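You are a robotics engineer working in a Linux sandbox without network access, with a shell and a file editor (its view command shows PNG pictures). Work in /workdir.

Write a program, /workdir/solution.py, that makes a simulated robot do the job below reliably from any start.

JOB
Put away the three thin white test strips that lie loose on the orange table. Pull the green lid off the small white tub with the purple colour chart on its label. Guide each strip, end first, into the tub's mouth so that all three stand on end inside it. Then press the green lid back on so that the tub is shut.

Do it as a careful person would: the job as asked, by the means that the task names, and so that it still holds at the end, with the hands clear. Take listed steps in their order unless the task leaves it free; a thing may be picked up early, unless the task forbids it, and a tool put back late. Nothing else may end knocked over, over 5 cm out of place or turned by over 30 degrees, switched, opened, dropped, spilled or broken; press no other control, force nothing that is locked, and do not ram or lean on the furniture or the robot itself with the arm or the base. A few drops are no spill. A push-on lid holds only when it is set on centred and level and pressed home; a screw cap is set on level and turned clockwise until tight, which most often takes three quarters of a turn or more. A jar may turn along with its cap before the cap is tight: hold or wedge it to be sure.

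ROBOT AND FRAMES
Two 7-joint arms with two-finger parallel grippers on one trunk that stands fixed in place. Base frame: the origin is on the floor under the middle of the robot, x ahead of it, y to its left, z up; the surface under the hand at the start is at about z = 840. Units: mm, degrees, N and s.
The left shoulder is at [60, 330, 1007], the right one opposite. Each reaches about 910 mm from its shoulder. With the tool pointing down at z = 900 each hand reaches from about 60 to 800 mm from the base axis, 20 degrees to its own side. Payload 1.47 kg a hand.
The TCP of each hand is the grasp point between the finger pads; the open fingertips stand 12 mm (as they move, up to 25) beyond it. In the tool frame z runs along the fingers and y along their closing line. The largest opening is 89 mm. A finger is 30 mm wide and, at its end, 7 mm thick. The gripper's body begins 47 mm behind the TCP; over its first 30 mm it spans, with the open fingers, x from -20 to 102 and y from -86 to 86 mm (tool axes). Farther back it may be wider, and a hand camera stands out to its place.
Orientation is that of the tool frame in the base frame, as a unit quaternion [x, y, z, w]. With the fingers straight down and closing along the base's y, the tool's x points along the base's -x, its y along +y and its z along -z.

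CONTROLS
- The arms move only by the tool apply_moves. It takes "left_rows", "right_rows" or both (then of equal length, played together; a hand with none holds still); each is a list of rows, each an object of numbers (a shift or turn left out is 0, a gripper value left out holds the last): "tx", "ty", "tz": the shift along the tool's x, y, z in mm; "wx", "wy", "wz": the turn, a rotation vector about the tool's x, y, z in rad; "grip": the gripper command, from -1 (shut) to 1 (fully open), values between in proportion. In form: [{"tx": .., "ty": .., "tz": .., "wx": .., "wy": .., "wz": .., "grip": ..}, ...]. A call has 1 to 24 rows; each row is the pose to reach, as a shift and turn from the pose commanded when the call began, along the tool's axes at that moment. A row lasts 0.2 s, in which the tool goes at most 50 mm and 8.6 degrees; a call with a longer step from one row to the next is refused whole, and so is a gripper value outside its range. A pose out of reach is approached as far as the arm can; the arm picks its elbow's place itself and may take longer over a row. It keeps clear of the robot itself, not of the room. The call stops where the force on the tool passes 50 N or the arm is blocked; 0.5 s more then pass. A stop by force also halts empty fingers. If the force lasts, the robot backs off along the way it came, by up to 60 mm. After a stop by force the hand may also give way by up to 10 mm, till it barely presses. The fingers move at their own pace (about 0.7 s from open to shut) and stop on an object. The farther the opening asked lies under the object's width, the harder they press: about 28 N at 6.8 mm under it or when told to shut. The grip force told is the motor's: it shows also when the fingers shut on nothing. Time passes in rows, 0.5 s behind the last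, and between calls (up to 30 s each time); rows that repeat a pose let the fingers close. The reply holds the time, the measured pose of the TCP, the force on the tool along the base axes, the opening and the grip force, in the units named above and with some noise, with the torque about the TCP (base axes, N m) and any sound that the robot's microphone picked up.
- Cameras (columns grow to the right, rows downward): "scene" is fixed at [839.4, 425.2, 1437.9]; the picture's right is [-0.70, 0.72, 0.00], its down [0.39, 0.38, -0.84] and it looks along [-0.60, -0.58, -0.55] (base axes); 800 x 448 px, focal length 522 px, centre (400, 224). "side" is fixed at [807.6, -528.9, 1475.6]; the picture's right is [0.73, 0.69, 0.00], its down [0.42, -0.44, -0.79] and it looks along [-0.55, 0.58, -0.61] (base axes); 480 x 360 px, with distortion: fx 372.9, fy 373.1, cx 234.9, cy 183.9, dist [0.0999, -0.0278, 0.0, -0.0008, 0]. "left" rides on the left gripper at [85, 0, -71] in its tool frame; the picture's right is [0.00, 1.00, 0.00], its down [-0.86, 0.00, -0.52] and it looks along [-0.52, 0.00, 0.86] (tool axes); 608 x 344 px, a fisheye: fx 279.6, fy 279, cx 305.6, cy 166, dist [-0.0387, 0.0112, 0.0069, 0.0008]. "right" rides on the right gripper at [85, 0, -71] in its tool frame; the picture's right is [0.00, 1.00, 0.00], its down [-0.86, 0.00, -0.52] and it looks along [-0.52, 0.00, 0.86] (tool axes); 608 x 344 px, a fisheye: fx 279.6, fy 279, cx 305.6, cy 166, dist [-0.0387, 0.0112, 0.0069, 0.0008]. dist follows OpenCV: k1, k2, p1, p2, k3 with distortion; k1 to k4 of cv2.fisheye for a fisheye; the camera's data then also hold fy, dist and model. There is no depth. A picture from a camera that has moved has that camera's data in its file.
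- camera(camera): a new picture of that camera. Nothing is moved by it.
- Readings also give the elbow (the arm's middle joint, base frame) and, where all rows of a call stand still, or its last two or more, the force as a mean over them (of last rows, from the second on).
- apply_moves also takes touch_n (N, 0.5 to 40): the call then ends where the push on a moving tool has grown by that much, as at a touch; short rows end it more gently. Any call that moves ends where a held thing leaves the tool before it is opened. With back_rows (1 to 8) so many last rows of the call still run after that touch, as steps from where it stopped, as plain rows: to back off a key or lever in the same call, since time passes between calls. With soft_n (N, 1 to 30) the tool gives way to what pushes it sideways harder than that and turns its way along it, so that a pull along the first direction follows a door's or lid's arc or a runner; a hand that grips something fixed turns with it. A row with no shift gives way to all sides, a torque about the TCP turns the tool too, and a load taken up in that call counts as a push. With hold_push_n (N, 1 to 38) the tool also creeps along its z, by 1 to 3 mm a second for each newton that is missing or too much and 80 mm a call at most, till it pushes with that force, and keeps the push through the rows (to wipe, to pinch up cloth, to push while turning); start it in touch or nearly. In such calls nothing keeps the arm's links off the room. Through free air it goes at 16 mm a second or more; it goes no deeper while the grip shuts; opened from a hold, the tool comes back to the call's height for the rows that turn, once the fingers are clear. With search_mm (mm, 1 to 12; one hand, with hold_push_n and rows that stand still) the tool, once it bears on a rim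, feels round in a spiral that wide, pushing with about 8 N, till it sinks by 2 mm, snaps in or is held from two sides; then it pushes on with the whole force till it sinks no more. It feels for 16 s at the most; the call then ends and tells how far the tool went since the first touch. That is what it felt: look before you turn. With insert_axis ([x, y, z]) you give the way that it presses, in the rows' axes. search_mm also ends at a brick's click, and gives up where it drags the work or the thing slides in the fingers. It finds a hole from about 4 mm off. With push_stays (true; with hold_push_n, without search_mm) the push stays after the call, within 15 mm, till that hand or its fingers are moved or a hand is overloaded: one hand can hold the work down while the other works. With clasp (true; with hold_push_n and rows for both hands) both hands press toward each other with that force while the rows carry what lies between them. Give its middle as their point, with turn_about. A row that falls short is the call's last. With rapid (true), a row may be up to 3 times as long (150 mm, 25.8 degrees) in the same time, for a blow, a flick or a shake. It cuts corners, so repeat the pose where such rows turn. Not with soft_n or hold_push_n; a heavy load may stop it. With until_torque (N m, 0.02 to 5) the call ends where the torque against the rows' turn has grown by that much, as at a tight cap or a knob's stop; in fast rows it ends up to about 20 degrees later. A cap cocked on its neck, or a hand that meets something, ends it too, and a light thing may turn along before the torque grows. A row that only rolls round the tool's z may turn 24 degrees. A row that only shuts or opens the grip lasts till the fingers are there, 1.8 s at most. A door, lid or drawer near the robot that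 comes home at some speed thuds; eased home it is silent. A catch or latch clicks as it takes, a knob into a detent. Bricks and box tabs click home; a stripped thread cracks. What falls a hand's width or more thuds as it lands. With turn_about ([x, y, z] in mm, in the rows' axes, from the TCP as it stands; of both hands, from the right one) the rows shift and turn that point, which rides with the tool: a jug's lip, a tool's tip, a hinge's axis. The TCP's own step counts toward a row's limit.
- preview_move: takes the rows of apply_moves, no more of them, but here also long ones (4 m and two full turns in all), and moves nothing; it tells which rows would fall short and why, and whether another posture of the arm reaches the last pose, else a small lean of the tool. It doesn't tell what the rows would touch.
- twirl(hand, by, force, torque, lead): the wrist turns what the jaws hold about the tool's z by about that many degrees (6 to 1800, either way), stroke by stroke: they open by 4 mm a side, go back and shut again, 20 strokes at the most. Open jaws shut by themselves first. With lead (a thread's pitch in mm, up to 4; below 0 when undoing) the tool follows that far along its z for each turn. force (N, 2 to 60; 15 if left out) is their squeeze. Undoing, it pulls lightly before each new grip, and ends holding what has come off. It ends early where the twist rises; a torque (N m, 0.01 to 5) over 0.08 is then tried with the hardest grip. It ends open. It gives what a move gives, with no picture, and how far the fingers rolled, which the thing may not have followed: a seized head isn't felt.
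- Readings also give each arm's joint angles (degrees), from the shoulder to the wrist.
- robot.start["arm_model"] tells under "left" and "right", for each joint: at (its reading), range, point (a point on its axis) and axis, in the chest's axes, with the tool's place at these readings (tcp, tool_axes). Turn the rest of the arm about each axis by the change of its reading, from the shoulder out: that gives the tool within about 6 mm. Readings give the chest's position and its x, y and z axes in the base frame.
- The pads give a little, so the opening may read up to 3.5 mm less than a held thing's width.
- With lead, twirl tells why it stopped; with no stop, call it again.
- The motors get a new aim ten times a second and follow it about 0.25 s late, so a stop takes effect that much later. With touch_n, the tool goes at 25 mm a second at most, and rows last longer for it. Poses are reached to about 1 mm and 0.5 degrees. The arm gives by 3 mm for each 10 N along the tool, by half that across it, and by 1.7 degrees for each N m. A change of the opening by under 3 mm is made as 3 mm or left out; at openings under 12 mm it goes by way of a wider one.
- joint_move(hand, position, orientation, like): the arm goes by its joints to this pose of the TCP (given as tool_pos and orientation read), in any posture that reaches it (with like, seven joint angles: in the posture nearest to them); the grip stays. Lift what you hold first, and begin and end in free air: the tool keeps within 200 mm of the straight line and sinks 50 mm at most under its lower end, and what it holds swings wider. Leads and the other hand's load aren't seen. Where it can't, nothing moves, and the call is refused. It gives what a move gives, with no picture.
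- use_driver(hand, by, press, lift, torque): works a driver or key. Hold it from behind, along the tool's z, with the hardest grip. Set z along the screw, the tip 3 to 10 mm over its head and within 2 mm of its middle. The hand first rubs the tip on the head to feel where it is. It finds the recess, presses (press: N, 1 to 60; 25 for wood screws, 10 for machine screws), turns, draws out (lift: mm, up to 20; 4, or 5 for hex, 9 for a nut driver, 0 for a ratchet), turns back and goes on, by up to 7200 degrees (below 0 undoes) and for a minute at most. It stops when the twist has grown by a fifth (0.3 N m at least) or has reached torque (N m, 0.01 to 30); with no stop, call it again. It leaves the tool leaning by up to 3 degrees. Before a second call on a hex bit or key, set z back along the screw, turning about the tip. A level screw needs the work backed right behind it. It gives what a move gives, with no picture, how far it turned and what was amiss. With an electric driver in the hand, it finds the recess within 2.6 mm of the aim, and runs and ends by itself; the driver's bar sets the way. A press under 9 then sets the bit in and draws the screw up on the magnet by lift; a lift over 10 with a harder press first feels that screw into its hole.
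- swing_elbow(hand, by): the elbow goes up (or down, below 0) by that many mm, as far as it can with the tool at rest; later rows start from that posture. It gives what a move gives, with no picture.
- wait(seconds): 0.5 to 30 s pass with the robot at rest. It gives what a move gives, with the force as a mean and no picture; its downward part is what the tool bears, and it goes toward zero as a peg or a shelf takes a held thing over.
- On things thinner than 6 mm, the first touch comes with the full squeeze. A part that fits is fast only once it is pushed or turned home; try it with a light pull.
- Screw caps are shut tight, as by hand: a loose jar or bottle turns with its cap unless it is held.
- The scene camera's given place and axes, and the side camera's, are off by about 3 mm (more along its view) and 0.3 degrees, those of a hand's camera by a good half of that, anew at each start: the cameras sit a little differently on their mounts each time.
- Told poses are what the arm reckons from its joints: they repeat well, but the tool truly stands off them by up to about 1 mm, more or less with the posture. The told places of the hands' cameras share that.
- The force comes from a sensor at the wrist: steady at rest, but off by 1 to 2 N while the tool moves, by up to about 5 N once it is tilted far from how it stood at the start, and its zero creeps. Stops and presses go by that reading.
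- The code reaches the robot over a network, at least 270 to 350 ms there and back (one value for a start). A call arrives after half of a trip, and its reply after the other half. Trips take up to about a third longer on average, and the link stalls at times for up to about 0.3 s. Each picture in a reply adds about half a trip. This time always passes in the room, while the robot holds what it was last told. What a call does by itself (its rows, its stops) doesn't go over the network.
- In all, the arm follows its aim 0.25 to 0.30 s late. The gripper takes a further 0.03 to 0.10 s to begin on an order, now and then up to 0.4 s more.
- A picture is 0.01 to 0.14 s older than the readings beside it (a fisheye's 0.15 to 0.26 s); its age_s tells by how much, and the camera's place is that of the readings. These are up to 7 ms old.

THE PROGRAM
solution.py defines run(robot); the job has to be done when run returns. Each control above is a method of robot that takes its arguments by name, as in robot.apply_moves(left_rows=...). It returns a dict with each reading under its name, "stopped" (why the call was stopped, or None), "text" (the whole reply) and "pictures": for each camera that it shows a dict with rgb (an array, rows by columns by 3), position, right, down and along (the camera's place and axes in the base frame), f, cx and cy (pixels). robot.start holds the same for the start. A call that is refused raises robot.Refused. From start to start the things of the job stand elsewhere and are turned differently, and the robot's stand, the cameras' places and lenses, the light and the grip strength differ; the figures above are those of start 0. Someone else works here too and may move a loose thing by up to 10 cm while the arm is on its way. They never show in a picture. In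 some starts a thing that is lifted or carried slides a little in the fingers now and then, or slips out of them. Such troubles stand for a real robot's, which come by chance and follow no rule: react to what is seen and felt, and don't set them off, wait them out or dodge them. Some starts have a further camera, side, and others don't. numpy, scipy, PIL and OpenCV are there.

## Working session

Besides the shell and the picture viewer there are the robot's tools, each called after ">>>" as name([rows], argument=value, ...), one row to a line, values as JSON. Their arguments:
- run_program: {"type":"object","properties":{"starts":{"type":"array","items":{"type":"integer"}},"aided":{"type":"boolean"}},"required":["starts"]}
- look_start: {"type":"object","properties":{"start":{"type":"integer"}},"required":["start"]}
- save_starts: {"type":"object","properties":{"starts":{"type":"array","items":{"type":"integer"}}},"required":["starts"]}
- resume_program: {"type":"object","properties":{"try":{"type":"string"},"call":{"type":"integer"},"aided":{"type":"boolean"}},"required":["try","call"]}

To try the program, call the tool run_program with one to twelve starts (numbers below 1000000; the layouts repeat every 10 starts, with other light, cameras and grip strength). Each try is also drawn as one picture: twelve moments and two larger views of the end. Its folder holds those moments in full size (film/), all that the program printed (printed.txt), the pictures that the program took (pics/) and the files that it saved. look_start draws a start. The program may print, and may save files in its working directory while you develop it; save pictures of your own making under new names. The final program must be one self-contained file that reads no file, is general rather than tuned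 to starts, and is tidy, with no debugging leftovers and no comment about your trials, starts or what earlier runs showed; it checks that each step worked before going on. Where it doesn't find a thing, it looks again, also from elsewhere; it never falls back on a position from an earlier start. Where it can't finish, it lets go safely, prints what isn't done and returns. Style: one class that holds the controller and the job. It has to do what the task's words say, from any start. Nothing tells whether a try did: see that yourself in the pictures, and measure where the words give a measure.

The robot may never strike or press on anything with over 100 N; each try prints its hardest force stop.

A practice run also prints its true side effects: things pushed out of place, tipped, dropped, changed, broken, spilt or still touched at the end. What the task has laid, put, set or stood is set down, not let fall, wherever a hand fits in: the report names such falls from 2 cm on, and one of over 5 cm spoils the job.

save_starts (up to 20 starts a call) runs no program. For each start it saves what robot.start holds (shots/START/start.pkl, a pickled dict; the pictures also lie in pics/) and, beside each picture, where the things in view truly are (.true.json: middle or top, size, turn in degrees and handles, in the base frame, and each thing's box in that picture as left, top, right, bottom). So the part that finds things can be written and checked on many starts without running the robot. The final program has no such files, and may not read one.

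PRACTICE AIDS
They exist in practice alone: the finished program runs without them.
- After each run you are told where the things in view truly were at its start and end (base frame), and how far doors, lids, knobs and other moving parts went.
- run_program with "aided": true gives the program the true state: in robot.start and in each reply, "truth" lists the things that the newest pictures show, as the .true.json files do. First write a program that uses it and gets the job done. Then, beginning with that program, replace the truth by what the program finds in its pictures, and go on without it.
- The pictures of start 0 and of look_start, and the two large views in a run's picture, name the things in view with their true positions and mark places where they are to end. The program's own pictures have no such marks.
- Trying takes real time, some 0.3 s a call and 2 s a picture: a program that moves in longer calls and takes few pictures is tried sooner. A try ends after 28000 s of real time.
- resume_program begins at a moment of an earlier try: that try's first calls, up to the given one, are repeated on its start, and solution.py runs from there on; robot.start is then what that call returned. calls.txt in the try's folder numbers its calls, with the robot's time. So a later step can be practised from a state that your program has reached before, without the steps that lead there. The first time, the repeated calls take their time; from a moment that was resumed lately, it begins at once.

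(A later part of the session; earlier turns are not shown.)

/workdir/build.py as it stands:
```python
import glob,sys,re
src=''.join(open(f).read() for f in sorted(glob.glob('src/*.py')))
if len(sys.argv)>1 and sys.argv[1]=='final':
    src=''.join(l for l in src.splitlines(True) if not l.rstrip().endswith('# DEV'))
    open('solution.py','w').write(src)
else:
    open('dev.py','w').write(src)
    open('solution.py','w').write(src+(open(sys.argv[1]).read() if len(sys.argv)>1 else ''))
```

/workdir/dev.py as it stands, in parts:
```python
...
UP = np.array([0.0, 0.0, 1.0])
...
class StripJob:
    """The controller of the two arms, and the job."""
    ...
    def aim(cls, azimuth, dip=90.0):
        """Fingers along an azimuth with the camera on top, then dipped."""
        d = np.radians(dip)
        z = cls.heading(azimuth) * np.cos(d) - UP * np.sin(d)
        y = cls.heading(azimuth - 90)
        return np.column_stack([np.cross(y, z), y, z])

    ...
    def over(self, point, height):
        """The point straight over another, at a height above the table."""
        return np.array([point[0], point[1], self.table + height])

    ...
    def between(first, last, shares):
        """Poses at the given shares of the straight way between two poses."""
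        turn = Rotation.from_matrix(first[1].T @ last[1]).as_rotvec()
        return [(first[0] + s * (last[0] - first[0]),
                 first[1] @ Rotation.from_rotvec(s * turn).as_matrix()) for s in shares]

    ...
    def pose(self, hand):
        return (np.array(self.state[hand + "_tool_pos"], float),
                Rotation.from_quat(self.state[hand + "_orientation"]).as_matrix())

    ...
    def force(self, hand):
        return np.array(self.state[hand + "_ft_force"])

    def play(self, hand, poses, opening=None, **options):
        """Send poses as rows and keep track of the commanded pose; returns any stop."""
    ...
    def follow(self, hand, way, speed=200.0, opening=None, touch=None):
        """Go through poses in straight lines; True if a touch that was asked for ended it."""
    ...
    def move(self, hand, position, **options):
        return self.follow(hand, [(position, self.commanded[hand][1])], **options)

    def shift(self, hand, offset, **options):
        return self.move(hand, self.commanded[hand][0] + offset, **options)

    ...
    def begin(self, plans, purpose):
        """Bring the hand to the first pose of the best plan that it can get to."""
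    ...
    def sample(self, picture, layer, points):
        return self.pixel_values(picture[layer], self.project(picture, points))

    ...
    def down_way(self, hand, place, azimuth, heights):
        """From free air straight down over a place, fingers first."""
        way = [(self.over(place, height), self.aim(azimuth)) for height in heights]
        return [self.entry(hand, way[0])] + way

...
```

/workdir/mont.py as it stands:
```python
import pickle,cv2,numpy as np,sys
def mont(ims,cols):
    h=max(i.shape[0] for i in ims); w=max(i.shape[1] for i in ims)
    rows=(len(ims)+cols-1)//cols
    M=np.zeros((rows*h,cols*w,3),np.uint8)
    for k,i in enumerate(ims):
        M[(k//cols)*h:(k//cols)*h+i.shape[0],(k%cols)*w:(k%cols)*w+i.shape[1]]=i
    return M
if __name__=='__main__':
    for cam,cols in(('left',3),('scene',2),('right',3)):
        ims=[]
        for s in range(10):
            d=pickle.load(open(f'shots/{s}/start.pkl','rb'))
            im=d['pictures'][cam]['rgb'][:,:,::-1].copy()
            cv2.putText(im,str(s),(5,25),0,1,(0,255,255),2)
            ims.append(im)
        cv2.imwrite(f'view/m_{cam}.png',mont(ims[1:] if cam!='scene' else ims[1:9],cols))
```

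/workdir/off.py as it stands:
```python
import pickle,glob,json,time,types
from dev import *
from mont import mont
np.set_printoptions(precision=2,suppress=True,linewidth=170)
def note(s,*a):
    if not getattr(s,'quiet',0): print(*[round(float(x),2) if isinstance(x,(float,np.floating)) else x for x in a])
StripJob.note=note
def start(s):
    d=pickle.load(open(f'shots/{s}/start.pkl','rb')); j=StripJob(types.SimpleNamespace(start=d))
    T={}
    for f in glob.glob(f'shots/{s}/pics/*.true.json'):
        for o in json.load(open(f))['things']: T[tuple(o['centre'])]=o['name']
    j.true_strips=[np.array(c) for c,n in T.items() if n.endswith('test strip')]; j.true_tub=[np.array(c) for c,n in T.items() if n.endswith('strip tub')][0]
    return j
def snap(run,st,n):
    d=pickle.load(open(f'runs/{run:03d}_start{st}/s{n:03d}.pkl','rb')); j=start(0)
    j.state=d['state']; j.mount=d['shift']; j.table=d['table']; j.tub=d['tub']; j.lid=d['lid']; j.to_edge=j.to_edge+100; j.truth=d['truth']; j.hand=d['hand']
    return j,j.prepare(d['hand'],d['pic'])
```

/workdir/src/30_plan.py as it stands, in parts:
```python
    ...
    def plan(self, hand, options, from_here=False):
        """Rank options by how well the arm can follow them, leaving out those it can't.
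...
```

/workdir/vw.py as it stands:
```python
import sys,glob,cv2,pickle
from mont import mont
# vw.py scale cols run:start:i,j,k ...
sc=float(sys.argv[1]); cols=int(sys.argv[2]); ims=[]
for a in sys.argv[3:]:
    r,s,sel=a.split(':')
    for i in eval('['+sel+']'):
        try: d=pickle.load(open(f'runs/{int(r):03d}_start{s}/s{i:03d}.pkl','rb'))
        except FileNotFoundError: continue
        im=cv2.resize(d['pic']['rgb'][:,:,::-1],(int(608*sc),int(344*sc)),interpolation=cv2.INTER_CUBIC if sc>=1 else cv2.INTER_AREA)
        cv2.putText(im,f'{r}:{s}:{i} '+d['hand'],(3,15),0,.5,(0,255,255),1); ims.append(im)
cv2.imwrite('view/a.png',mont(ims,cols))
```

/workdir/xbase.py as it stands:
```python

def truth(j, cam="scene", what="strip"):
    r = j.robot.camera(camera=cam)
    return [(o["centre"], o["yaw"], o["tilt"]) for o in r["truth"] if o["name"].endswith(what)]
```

>>> resume_program(try="runs/017_start2", call=100, aided=true)

```text
start 2: the program ran to its end; ended at 251 s after 26 calls; force stops 0; side effects: none; picture: runs/020_start2/film.png
truly, at the start (base frame, mm): chlorine strip tub middle [562.0, 255.0, 884.0], turned 66.0 degrees; chlorine test strip middle [464.0, 223.0, 842.0], turned -10.0 degrees; chlorine test strip middle [484.0, -17.0, 842.0], turned 170.0 degrees; chlorine test strip middle [504.0, -127.0, 842.0], turned -10.0 degrees; chlorine strip tub lid middle [562.0, 255.0, 924.0], turned 66.0 degrees; scrubbing brush middle [650.0, 383.0, 882.0], turned -86.0 degrees; grout brush middle [664.0, 198.0, 848.0], turned -90.0 degrees; lab beaker middle [660.0, -110.0, 887.0], turned -90.0 degrees; sample cell middle [650.0, 70.0, 872.0], turned -90.0 degrees; sample cell middle [662.0, 32.0, 872.0], turned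 -90.0 degrees; sample cell middle [674.0, -6.0, 872.0], turned -90.0 degrees
truly, at the end (base frame, mm): chlorine strip tub middle [562.0, 256.0, 884.0], turned 65.0 degrees; chlorine test strip middle [526.0, 242.0, 840.0], turned -15.0 degrees; chlorine test strip middle [410.0, -12.0, 840.0], turned -28.0 degrees; sample cell middle [650.0, 70.0, 872.0], turned -90.0 degrees; sample cell middle [662.0, 32.0, 872.0], turned -90.0 degrees; lab beaker middle [660.0, -110.0, 887.0], turned -90.0 degrees; sample cell middle [674.0, -6.0, 872.0], turned -90.0 degrees; grout brush middle [664.0, 198.0, 848.0], turned -90.0 degrees; power key middle [660.0, -282.0, 878.0], slid to -0.0 (shut 0.0, open 2.0); zero key middle [660.0, -310.0, 878.0], slid to -0.0 (shut 0.0, open 2.0); chlorine strip tub lid middle [504.0, 383.0, 846.0], turned 66.0 degrees; read key middle [660.0, -338.0, 878.0], slid to -0.0 (shut 0.0, open 2.0); turbidity meter middle [710.0, -310.0, 858.0], turned -90.0 degrees
truly, parts that move: biofilm spray trigger turns from 0 (shut) to 20 (open) degrees: -0 at the start, -0 to -0 on the way, -0 at the end; power key slides from 0 (shut) to 2 (open) mm: -0 at the start, -0 to -0 on the way, -0 at the end; zero key slides from 0 (shut) to 2 (open) mm: -0 at the start, -0 to -0 on the way, -0 at the end; read key slides from 0 (shut) to 2 (open) mm: -0 at the start, -0 to -0 on the way, -0 at the end; meter hood turns from 0 (shut) to 105 (open) degrees: -0 at the start, -0 to -0 on the way, -0 at the end
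touch [482.  -13.2 865. ] [482. -13. 865.] [0.1 0.4 0.4] 0.0 [([482.0, -13.0, 840.0], -9.0, 81)]
None
drag [341.3 -10.  864.3] [339.5 -10.5 865. ] [ 3.6 -1.2  6.9] 0.0 [([410.0, -12.0, 840.0], -28.0, 80)]
up [339.  -10.6 892.2] [339.5 -10.5 895. ] [-0.2  0.2 -0.3] 0.0 [([410.0, -12.0, 840.0], -28.0, 80)]
up [339.7 -10.5 992.1] [339.5 -10.5 995. ] [-0.2  0.4 -0.1] 49.6 [([410.0, -12.0, 840.0], -28.0, 80)]
[{'centre': array([408.5, -10.4, 842.5]), 'azimuth': np.float64(61.70118276976865), 'width': np.float64(5.25), 'level': np.float32(1.2700006), 'length': np.float64(73.5), 'light': np.float32(1.2926292), 'beside': np.float32(0.93714035)}]
a -62.0
at [347.  -26.8 861. ] [346.8 -26.5 860.1] [-1.6 -2.5  2.5] 19.9 [([410.0, -12.0, 840.0], -28.0, 80)]
shut [346.1 -26.1 860.2] [346.8 -26.5 860.1] [-1.8 -1.7 -0.2] 0.0 [([410.0, -12.0, 840.0], -28.0, 80)]
lift [386.6 -26.  921. ] [386.8 -26.5 920.1] [-2.1 -1.7 -0.8] 0.0 [([410.0, -12.0, 840.0], -28.0, 80)]
```

```bash
cd /workdir && cat xbase.py - > x3.py <<'E'
def run(robot):
    np.set_printoptions(precision=1,suppress=True)
    j = StripJob(robot); h = "right"; j.to_edge=j.to_edge+100
    def st():
        t=[t for t in truth(j,"left") if t[0][1] < 100] or [t for t in truth(j) if t[0][1] < 100]; t=t[0]; return np.array(t[0]),t[1]+90
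    S,az=st()
    way=j.down_way(h,S,az,(40,29))
    j.begin(j.plan(h,[dict(way=way,cost=0)]),"x")
    sg=-1
    for f,n,turn in ((5,10,0),(10,10,0),(2.5,10,0),(18,10,0),(5,20,-90),(10,10,-90)):
        S,az=st(); R=j.aim(az+turn)
        j.follow(h,[(j.over(S,40),R)],opening=0); j.move(h,j.over(S,28),speed=30)
        j.shift(h,-11*UP,speed=2.5,touch=2.5)
        out=[]
        for k in range(2):
            first=j.commanded[h]; last=(first[0]+[sg*55,0,0],R)
            j.play(h,[first]*4+j.between(first,last,np.linspace(0,1,n)),hold_push_n=f)
            s,a=st(); out+=[j.pose(h)[0],j.force(h),(s-j.pose(h)[0])[:2],round(a-az)]
        print(f,n,turn,*out); sg=-sg
        j.shift(h,25*UP,speed=30); j.commanded[h]=j.pose(h)
E
python3 build.py x3.py
```

```text
(no output)
```

>>> resume_program(try="runs/017_start2", call=100, aided=true)

```text
start 2: the program ran to its end; ended at 318 s after 56 calls; force stops 1, the hardest at 102 N; side effects: none; picture: runs/021_start2/film.png
truly, at the start (base frame, mm): chlorine strip tub middle [562.0, 255.0, 884.0], turned 66.0 degrees; chlorine test strip middle [464.0, 223.0, 842.0], turned -10.0 degrees; chlorine test strip middle [484.0, -17.0, 842.0], turned 170.0 degrees; chlorine test strip middle [504.0, -127.0, 842.0], turned -10.0 degrees; chlorine strip tub lid middle [562.0, 255.0, 924.0], turned 66.0 degrees; scrubbing brush middle [650.0, 383.0, 882.0], turned -86.0 degrees; grout brush middle [664.0, 198.0, 848.0], turned -90.0 degrees; lab beaker middle [660.0, -110.0, 887.0], turned -90.0 degrees; sample cell middle [650.0, 70.0, 872.0], turned -90.0 degrees; sample cell middle [662.0, 32.0, 872.0], turned -90.0 degrees; sample cell middle [674.0, -6.0, 872.0], turned -90.0 degrees
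truly, at the end (base frame, mm): chlorine strip tub middle [562.0, 256.0, 884.0], turned 65.0 degrees; chlorine test strip middle [526.0, 242.0, 840.0], turned -15.0 degrees; chlorine test strip middle [531.0, -4.0, 840.0], turned -9.0 degrees; sample cell middle [662.0, 32.0, 872.0], turned -90.0 degrees; sample cell middle [674.0, -6.0, 872.0], turned -90.0 degrees; sample cell middle [650.0, 70.0, 872.0], turned -90.0 degrees; lab beaker middle [660.0, -110.0, 887.0], turned -90.0 degrees; grout brush middle [664.0, 198.0, 848.0], turned -90.0 degrees; power key middle [660.0, -282.0, 878.0], slid to -0.0 (shut 0.0, open 2.0); zero key middle [660.0, -310.0, 878.0], slid to -0.0 (shut 0.0, open 2.0); turbidity meter middle [710.0, -310.0, 858.0], turned -90.0 degrees; tile sample middle [850.0, 150.0, 849.0], turned -88.0 degrees; read key middle [660.0, -338.0, 878.0], slid to -0.0 (shut 0.0, open 2.0); meter hood middle [757.0, -310.0, 904.0], turned to -0.0 degrees (shut 0.0, open 105.0); stirring rod middle [900.0, -110.0, 843.0], turned -82.0 degrees; chlorine strip tub lid middle [504.0, 383.0, 846.0], turned 66.0 degrees
truly, parts that move: biofilm spray trigger turns from 0 (shut) to 20 (open) degrees: -0 at the start, -0 to -0 on the way, -0 at the end; power key slides from 0 (shut) to 2 (open) mm: -0 at the start, -0 to -0 on the way, -0 at the end; zero key slides from 0 (shut) to 2 (open) mm: -0 at the start, -0 to -0 on the way, -0 at the end; read key slides from 0 (shut) to 2 (open) mm: -0 at the start, -0 to -0 on the way, -0 at the end; meter hood turns from 0 (shut) to 105 (open) degrees: -0 at the start, -0 to -0 on the way, -0 at the end
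5 10 0 [429.5 -12.8 864.7] [ 2.7 -0.3  5.3] [4.5 0.8] 0 [374.3 -13.1 864.4] [3.4 0.5 5.4] [17.7  2.1] 0
10 10 0 [445.3  -8.6 864.9] [-4.3  0.3  8.3] [-1.3 -0.4] 0 [499.9  -7.7 864.7] [-4.8  0.4  9.6] [-1.9 -0.3] -1
2.5 10 0 [443.3  -9.8 864.4] [ 1.8 -0.1  2.5] [32.7 -0.2] 0 [388.2 -10.2 864.5] [2.  0.1 3.1] [87.8  0.2] 0
18 10 0 [478.8  -8.9 864.6] [1.3 1.1 4.6] [-2.8 -0.1] 0 [530.7  -4.1 864.5] [-8.6  0.3 17.2] [-0.7  0.1] 0
5 20 -90 [478.7  -6.8 864.7] [2.3 0.2 4.7] [ 5.3 -0.2] 0 [423.2  -6.7 864.8] [ 2.2 -1.4  6.3] [9.8 0.7] 0
10 10 -90 [486.2  -3.5 864.7] [-4.   0.6  8.5] [-6.2  0.5] 1 [540.9  -3.3 864.7] [-4.7  0.5  9.1] [-9.9  0.3] 1
```

```bash
cd /workdir && sed -n '/^def run/,$p' exp6.py | cut -c1-230; cat > t4.py <<'E'
from off import *
j,p=snap(20,2,0)
x=np.arange(300,620,.25)
for y in (-60,40):
    P=np.stack([x,0*x+y,0*x+840],-1); v=np.mean([j.sample(p,'bright',P+[0,d,0]) for d in range(-5,6)],0)
    dark=v<0.7*ndimage.median_filter(v,61); l,n=ndimage.label(dark); print(y,[(x[l==k].min(),x[l==k].max()) for k in range(1,n+1)], x[np.argmax(j.sample(p,'orange',P)>.5)],p['position'])
E
python3 t4.py; python3 vw.py 1.2 2 20:2:0,1,2,3; grep -n -i stop runs/021_start2/calls.txt
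```

```text
def run(robot):
    b=Bot(robot); T=np.array([432,51,840.]); Z=np.array([0,0,1.])
    az=85; d=Rz(az)[:,0]; H=aim(az,10); L=aim(az,90); ph=T+54*Z-13*d
    jm(b,'left',T+260*Z+80*d,L)
    jm(b,'right',ph-70*d+150*Z,H,lambda q:-q[5]); b.snap('right','tub')
    b.go('right',ph-70*d+10*Z,H,grip=G(66)); b.snap('right','tub')
    b.go('right',ph,H,step=20); b.go('right',grip=-1); tr(b,'right')
    b.go('left',T+160*Z-45*d,L); b.snap('left','lid')
    b.go('left',T+150*Z,L,grip=G(62)); b.snap('left','lid')
    print(robot.preview_move(left_rows=b.rows('left',T+101*Z,L))['text'])
    b.go('left',T+101*Z,L,step=10); b.go('left',grip=-1); b.say('right'); tr(b,'scene')
    for k in range(1,8):
        b.go('left',T+(101+3*k)*Z,L,step=1.5); print('     holder',b.last['right_ft_force'],b.last['right_tool_pos'])
    b.go('left',T+160*Z,L); tr(b,'right'); b.snap('left','heldlid')
    S=np.array([420,230,840.])
    b.go('left',S+160*Z,L); b.go('left',S+30*Z,L); b.go('left',S+18*Z,L,step=.6,touch_n=3); b.go('left',grip=G(64)); b.go('left',S+100*Z-45*d,L); tr(b,'left')
    b.go('right',grip=G(66)); b.go('right',ph-70*d+10*Z,H); b.go('right',ph-70*d+200*Z,H); tr(b,'right')
    b.go('left',S+260*Z,L)
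    jm(b,'left',[310,130,1040],aim(110,90))
    for c,lane in(([484,-117],-4),([504,-227],4)):
        pick(b,'right',c,80)
        I=aim(az,18); corner=np.array([-15,0,25.]); pin=T+(88-7)*Z+9*d+lane*I[:,1]-I@corner
        b.go('right',pin+85*Z-100*d,I); b.snap('right','standoff')
        b.go('right',pin+85*Z+12*d,I); tr(b,'left')
        b.go('right',pin+40*Z+6*d,I,step=10,touch_n=4)
        b.go('right',pin,I,step=4,touch_n=3); tr(b,'left'); b.snap('right','in')
        b.go('right',grip=G(8),hold=2); tr(b,'left'); b.snap('right','in')
        b.go('right',pin+150*Z,I); tr(b,'left')
    b.go('right',pin+200*Z-200*d,I)
    b.go('left',T+200*Z-85*d,L); b.go('left',T+130*Z-75*d,L); tr(b,'left')
    b.go('left',T+130*Z-105*d,aim(az,65)); tr(b,'left'); b.go('left',T+200*Z,L)
-60 [(np.float64(416.75), np.float64(420.25)), (np.float64(505.75), np.float64(509.0))] 330.5 [ 399.43   50.36 1061.16]
40 [(np.float64(416.75), np.float64(419.75))] 329.0 [ 399.43   50.36 1061.16]
```

View /workdir/view/a.png

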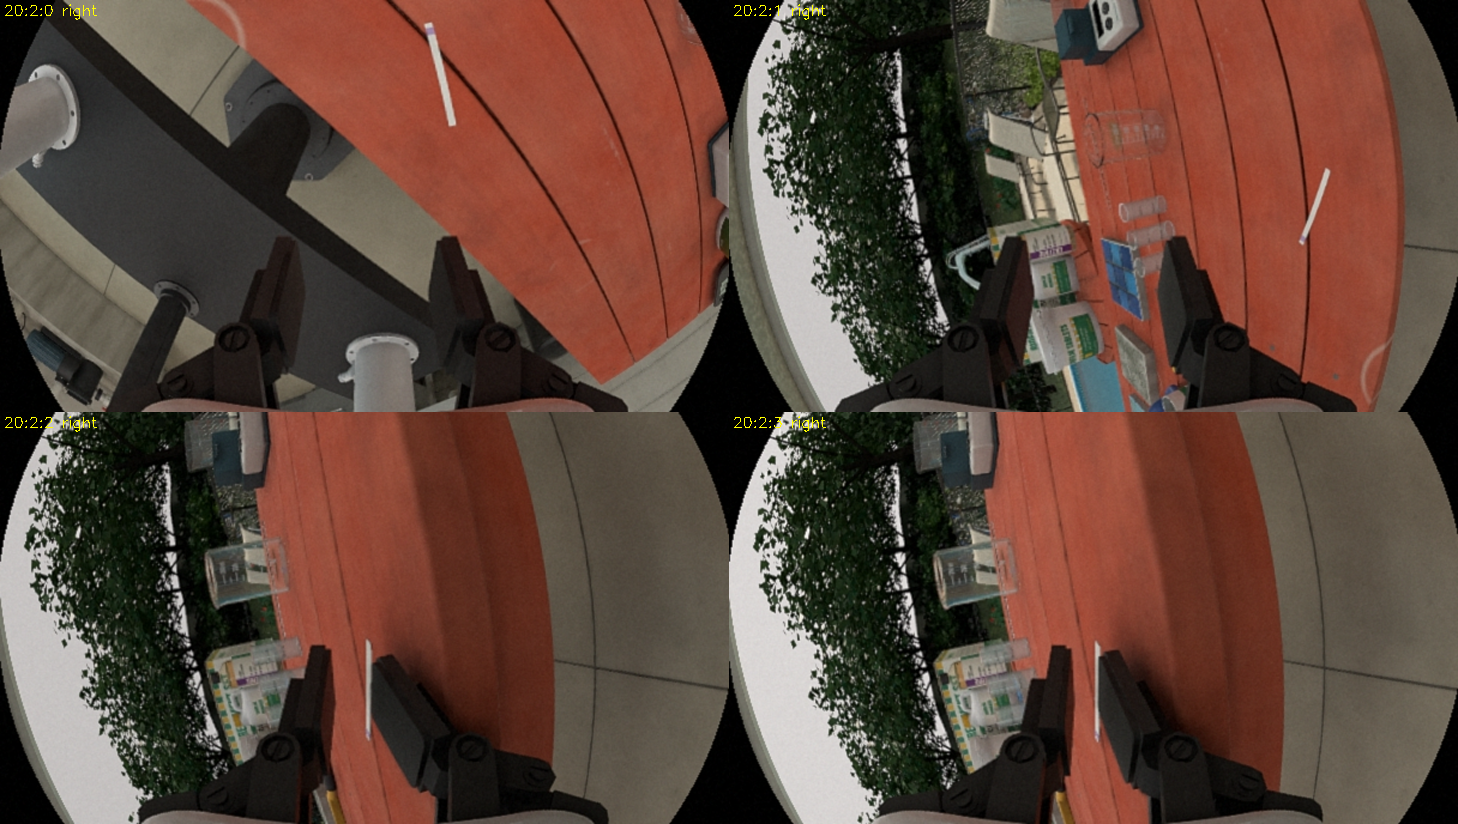

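```bash
cd /workdir && awk '{printf "%s:%s(%.1f) ", $1, substr($4,1,3), $2-p; p=$2}' runs/021_start2/calls.txt; echo; grep -l -i flat exp*.py runs/00*/solution.py; sed -n '/^def run/,$p' exp5.py | cut -c1-200 | head -30
```

```text
1:joi(5.6) 2:cam(0.3) 3:joi(6.0) 4:cam(0.3) 5:cam(0.6) 6:cam(0.5) 7:joi(7.3) 8:cam(0.3) 9:app(1.9) 10:cam(0.3) 11:app(2.2) 12:cam(0.3) 13:app(1.2) 14:app(1.6) 15:joi(2.0) 16:app(1.4) 17:cam(0.3) 18:app(2.4) 19:app(1.7) 20:app(5.4) 21:cam(0.3) 22:app(2.8) 23:app(4.4) 24:app(1.4) 25:app(2.1) 26:joi(1.6) 27:app(1.4) 28:app(1.8) 29:app(1.6) 30:app(3.0) 31:joi(5.6) 32:app(1.4) 33:cam(0.3) 34:cam(0.5) 35:joi(7.6) 36:cam(0.4) 37:app(3.3) 38:cam(0.3) 39:app(2.7) 40:joi(4.5) 41:app(1.6) 42:cam(0.3) 43:cam(0.5) 44:joi(5.4) 45:cam(0.3) 46:app(3.3) 47:cam(0.2) 48:app(1.9) 49:app(1.4) 50:app(2.9) 51:app(1.0) 52:app(1.4) 53:app(5.1) 54:joi(5.3) 55:app(1.2) 56:cam(0.3) 57:app(1.2) 58:app(4.5) 59:cam(0.3) 60:app(1.5) 61:app(2.0) 62:cam(0.3) 63:app(1.7) 64:joi(5.3) 65:app(1.6) 66:joi(3.1) 67:app(1.9) 68:cam(0.2) 69:cam(0.5) 70:joi(6.5) 71:cam(0.3) 72:app(3.2) 73:cam(0.4) 74:app(1.6) 75:app(1.4) 76:app(4.0) 77:app(1.1) 78:app(1.7) 79:app(1.7) 80:app(2.1) 81:app(3.2) 82:app(1.5) 83:app(2.0) 84:joi(4.0) 85:app(1.9) 86:cam(0.3) 87:cam(0.5) 88:joi(7.0) 89:cam(0.3) 90:app(3.3) 91:cam(0.3) 92:app(1.6) 93:app(1.7) 94:app(3.5) 95:app(1.1) 96:app(1.4) 97:app(1.4) 98:app(2.2) 99:joi(4.0) 100:app(1.9) 101:cam(0.3) 102:joi(4.0) 103:cam(0.3) 104:app(2.1) 105:app(1.4) 106:app(3.1) 107:app(3.6) 108:cam(0.3) 109:app(3.8) 110:cam(0.3) 111:app(2.0) 112:cam(0.3) 113:app(1.2) 114:app(1.4) 115:app(2.8) 116:app(3.6) 117:cam(0.4) 118:app(3.7) 119:cam(0.3) 120:app(2.0) 121:cam(0.3) 122:app(1.2) 123:app(1.5) 124:app(2.9) 125:app(3.6) 126:cam(0.3) 127:app(3.8) 128:cam(0.3) 129:app(2.0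) 130:cam(0.3) 131:app(1.6) 132:app(1.5) 133:app(2.8) 134:app(2.2) 135:cam(0.3) 136:app(3.9) 137:cam(0.3) 138:app(2.0) 139:cam(0.3) 140:app(3.6) 141:app(1.4) 142:app(3.1) 143:app(5.6) 144:cam(0.3) 145:app(5.8) 146:cam(0.3) 147:app(2.0) 148:cam(0.3) 149:app(1.2) 150:app(1.5) 151:app(3.0) 152:app(3.6) 153:cam(0.3) 154:app(3.8) 155:cam(0.3) 156:app(2.0) 
def run(robot):
    b=Bot(robot)
    jm(b,'left',[340,-30,1000],aim(-20,15),lambda q:-abs(q[4]))
    jm(b,'right',[490,-80,950],aim(80,90))
    ok=pick(b,[484,-117],80,0.7)
    for up in (0.3,-1,-3):
        if ok:
            b.go('right',[490,-80,910],Ry(45)@aim(90,90),say=False); tr(b,'left')
            b.go('right',None,None,grip=G(20),hold=8); tr(b,'left')
        c,az=find(b)
        ok=pick(b,c,az,up); print(up,ok)
```

```bash
cd /workdir && cat xbase.py - > x3.py <<'E'
def run(robot):
    np.set_printoptions(precision=1,suppress=True)
    j = StripJob(robot); h = "right"; j.to_edge=j.to_edge+100
    def st():
        t=[t for t in truth(j,"left") if t[0][1] < 150] or [t for t in truth(j) if t[0][1] < 150]; t=t[0]; return np.array(t[0]),(t[1]+90)%180
    S,az=st()
    way=j.down_way(h,S,az-90,(40,29))
    j.begin(j.plan(h,[dict(way=way,cost=0)]),"x")
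    for f,op,dip in ((7,0,90),(7,24,90),(4,24,90),(7,0,70),(4,0,70),(7,0,-70)):
      for d in ((-100,0),(0,-100),(100,0),(0,100)):
        S,az=st(); R=j.aim(az-90); tip=np.array([0,0,25.])
        if dip==70: R=j.aim(az,70); tip=np.array([-15,0,25.])
        if dip==-70: R=R@Rotation.from_euler("x",20,degrees=True).as_matrix(); tip=np.array([0,6,25.])
        P=j.over(S,0)-R@tip
        j.follow(h,[(P+15*UP,R)],opening=op); j.move(h,P+3*UP,speed=30)
        j.shift(h,-11*UP,speed=2.5,touch=2.5)
        first=j.commanded[h]; last=(first[0]+[*d,0],R)
        stop=j.play(h,[first]*4+j.between(first,last,np.linspace(0,1,20)),hold_push_n=f,touch_n=20)
        s,a=st(); print(f,op,dip,d,"z",round(first[0][2]-P[2],1),j.force(h),"slip",(s-j.pose(h)[0]-R@tip)[:2],round(a-az),stop)
        j.shift(h,20*UP,speed=40); j.commanded[h]=j.pose(h)
        if not 370<s[0]<560 or not -200<s[1]<90: return
E
python3 build.py x3.py
```

```text
(no output)
```

>>> resume_program(try="runs/017_start2", call=100, aided=true)

```text
start 2: the program ran to its end; ended at 442 s after 121 calls; force stops 1, the hardest at 50 N; side effects: none; picture: runs/022_start2/film.png
truly, at the start (base frame, mm): chlorine strip tub middle [562.0, 255.0, 884.0], turned 66.0 degrees; chlorine test strip middle [464.0, 223.0, 842.0], turned -10.0 degrees; chlorine test strip middle [484.0, -17.0, 842.0], turned 170.0 degrees; chlorine test strip middle [504.0, -127.0, 842.0], turned -10.0 degrees; chlorine strip tub lid middle [562.0, 255.0, 924.0], turned 66.0 degrees; scrubbing brush middle [650.0, 383.0, 882.0], turned -86.0 degrees; grout brush middle [664.0, 198.0, 848.0], turned -90.0 degrees; lab beaker middle [660.0, -110.0, 887.0], turned -90.0 degrees; sample cell middle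 [650.0, 70.0, 872.0], turned -90.0 degrees; sample cell middle [662.0, 32.0, 872.0], turned -90.0 degrees; sample cell middle [674.0, -6.0, 872.0], turned -90.0 degrees
truly, at the end (base frame, mm): chlorine strip tub middle [562.0, 256.0, 884.0], turned 65.0 degrees; chlorine test strip middle [526.0, 242.0, 840.0], turned -15.0 degrees; chlorine test strip middle [339.0, 30.0, 840.0], turned -2.0 degrees; sample cell middle [650.0, 70.0, 872.0], turned -90.0 degrees; sample cell middle [662.0, 32.0, 872.0], turned -90.0 degrees; sample cell middle [674.0, -6.0, 872.0], turned -90.0 degrees; lab beaker middle [660.0, -110.0, 887.0], turned -90.0 degrees; grout brush middle [664.0, 198.0, 848.0], turned -90.0 degrees; chlorine strip tub lid middle [504.0, 383.0, 846.0], turned 66.0 degrees
truly, parts that move: biofilm spray trigger turns from 0 (shut) to 20 (open) degrees: -0 at the start, -0 to -0 on the way, -0 at the end; power key slides from 0 (shut) to 2 (open) mm: -0 at the start, -0 to -0 on the way, -0 at the end; zero key slides from 0 (shut) to 2 (open) mm: -0 at the start, -0 to -0 on the way, -0 at the end; read key slides from 0 (shut) to 2 (open) mm: -0 at the start, -0 to -0 on the way, -0 at the end; meter hood turns from 0 (shut) to 105 (open) degrees: -0 at the start, -0 to -0 on the way, -0 at the end
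7 0 90 (-100, 0) z 0.1 [3.2 0.  6.5] slip [6.5 2. ] 0 None
7 0 90 (0, -100) z 0.1 [-0.6  3.9  7. ] slip [2.3 5.9] 0 None
7 0 90 (100, 0) z -0.2 [-3.5  0.2  6.6] slip [-13.3   0.5] 0 None
7 0 90 (0, 100) z 0.1 [-0.2 -3.7  7.7] slip [ 1.8 -6.8] 0 None
7 24 90 (-100, 0) z 0.9 [ 3.8 -0.4  7.8] slip [1.  2.6] 4 None
7 24 90 (0, -100) z 0.8 [-0.3  3.7  6.8] slip [-0.   7.5] 0 None
7 24 90 (100, 0) z 1.2 [-3.7  0.6  7. ] slip [-2.  -1.4] 1 None
7 24 90 (0, 100) z 0.8 [ 0.1 -3.4  6.7] slip [-0.1 -9.7] 0 None
4 24 90 (-100, 0) z 0.9 [ 1.5 -0.3  3.7] slip [8.1 1.8] 1 None
4 24 90 (0, -100) z 0.8 [-0.4  2.4  4.3] slip [ 2.2 28. ] 0 None
4 24 90 (100, 0) z 1.0 [-2.4  0.8  4.5] slip [-16.9   0.1] 0 None
4 24 90 (0, 100) z 1.0 [-0.1 -2.1  4.1] slip [ -0.7 -29. ] 0 None
7 0 70 (-100, 0) z 0.1 [3.3 0.  7.1] slip [2.  0.6] -2 None
7 0 70 (0, -100) z -0.0 [ 0.2 -0.1  0.3] slip [ 0.3 -1.3] 0 stopped in row 16 (right hand): the force on the tool changed by as much as was asked; the commanded pose now lies on the row's line, as far along as the tool got
7 0 70 (100, 0) z -0.1 [0.2 0.1 0.3] slip [-0.5  0.8] 0 stopped in row 15 (right hand): the force on the tool passed its limit at 50 N (the readings are from after the stop); the commanded pose is now the measured one
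7 0 70 (0, 100) z 0.1 [ 0.  -1.4  3.2] slip [ -0.2 -27.9] 3 None
4 0 70 (-100, 0) z -0.0 [2.7 0.2 4.6] slip [12.3  1.2] 0 None
```

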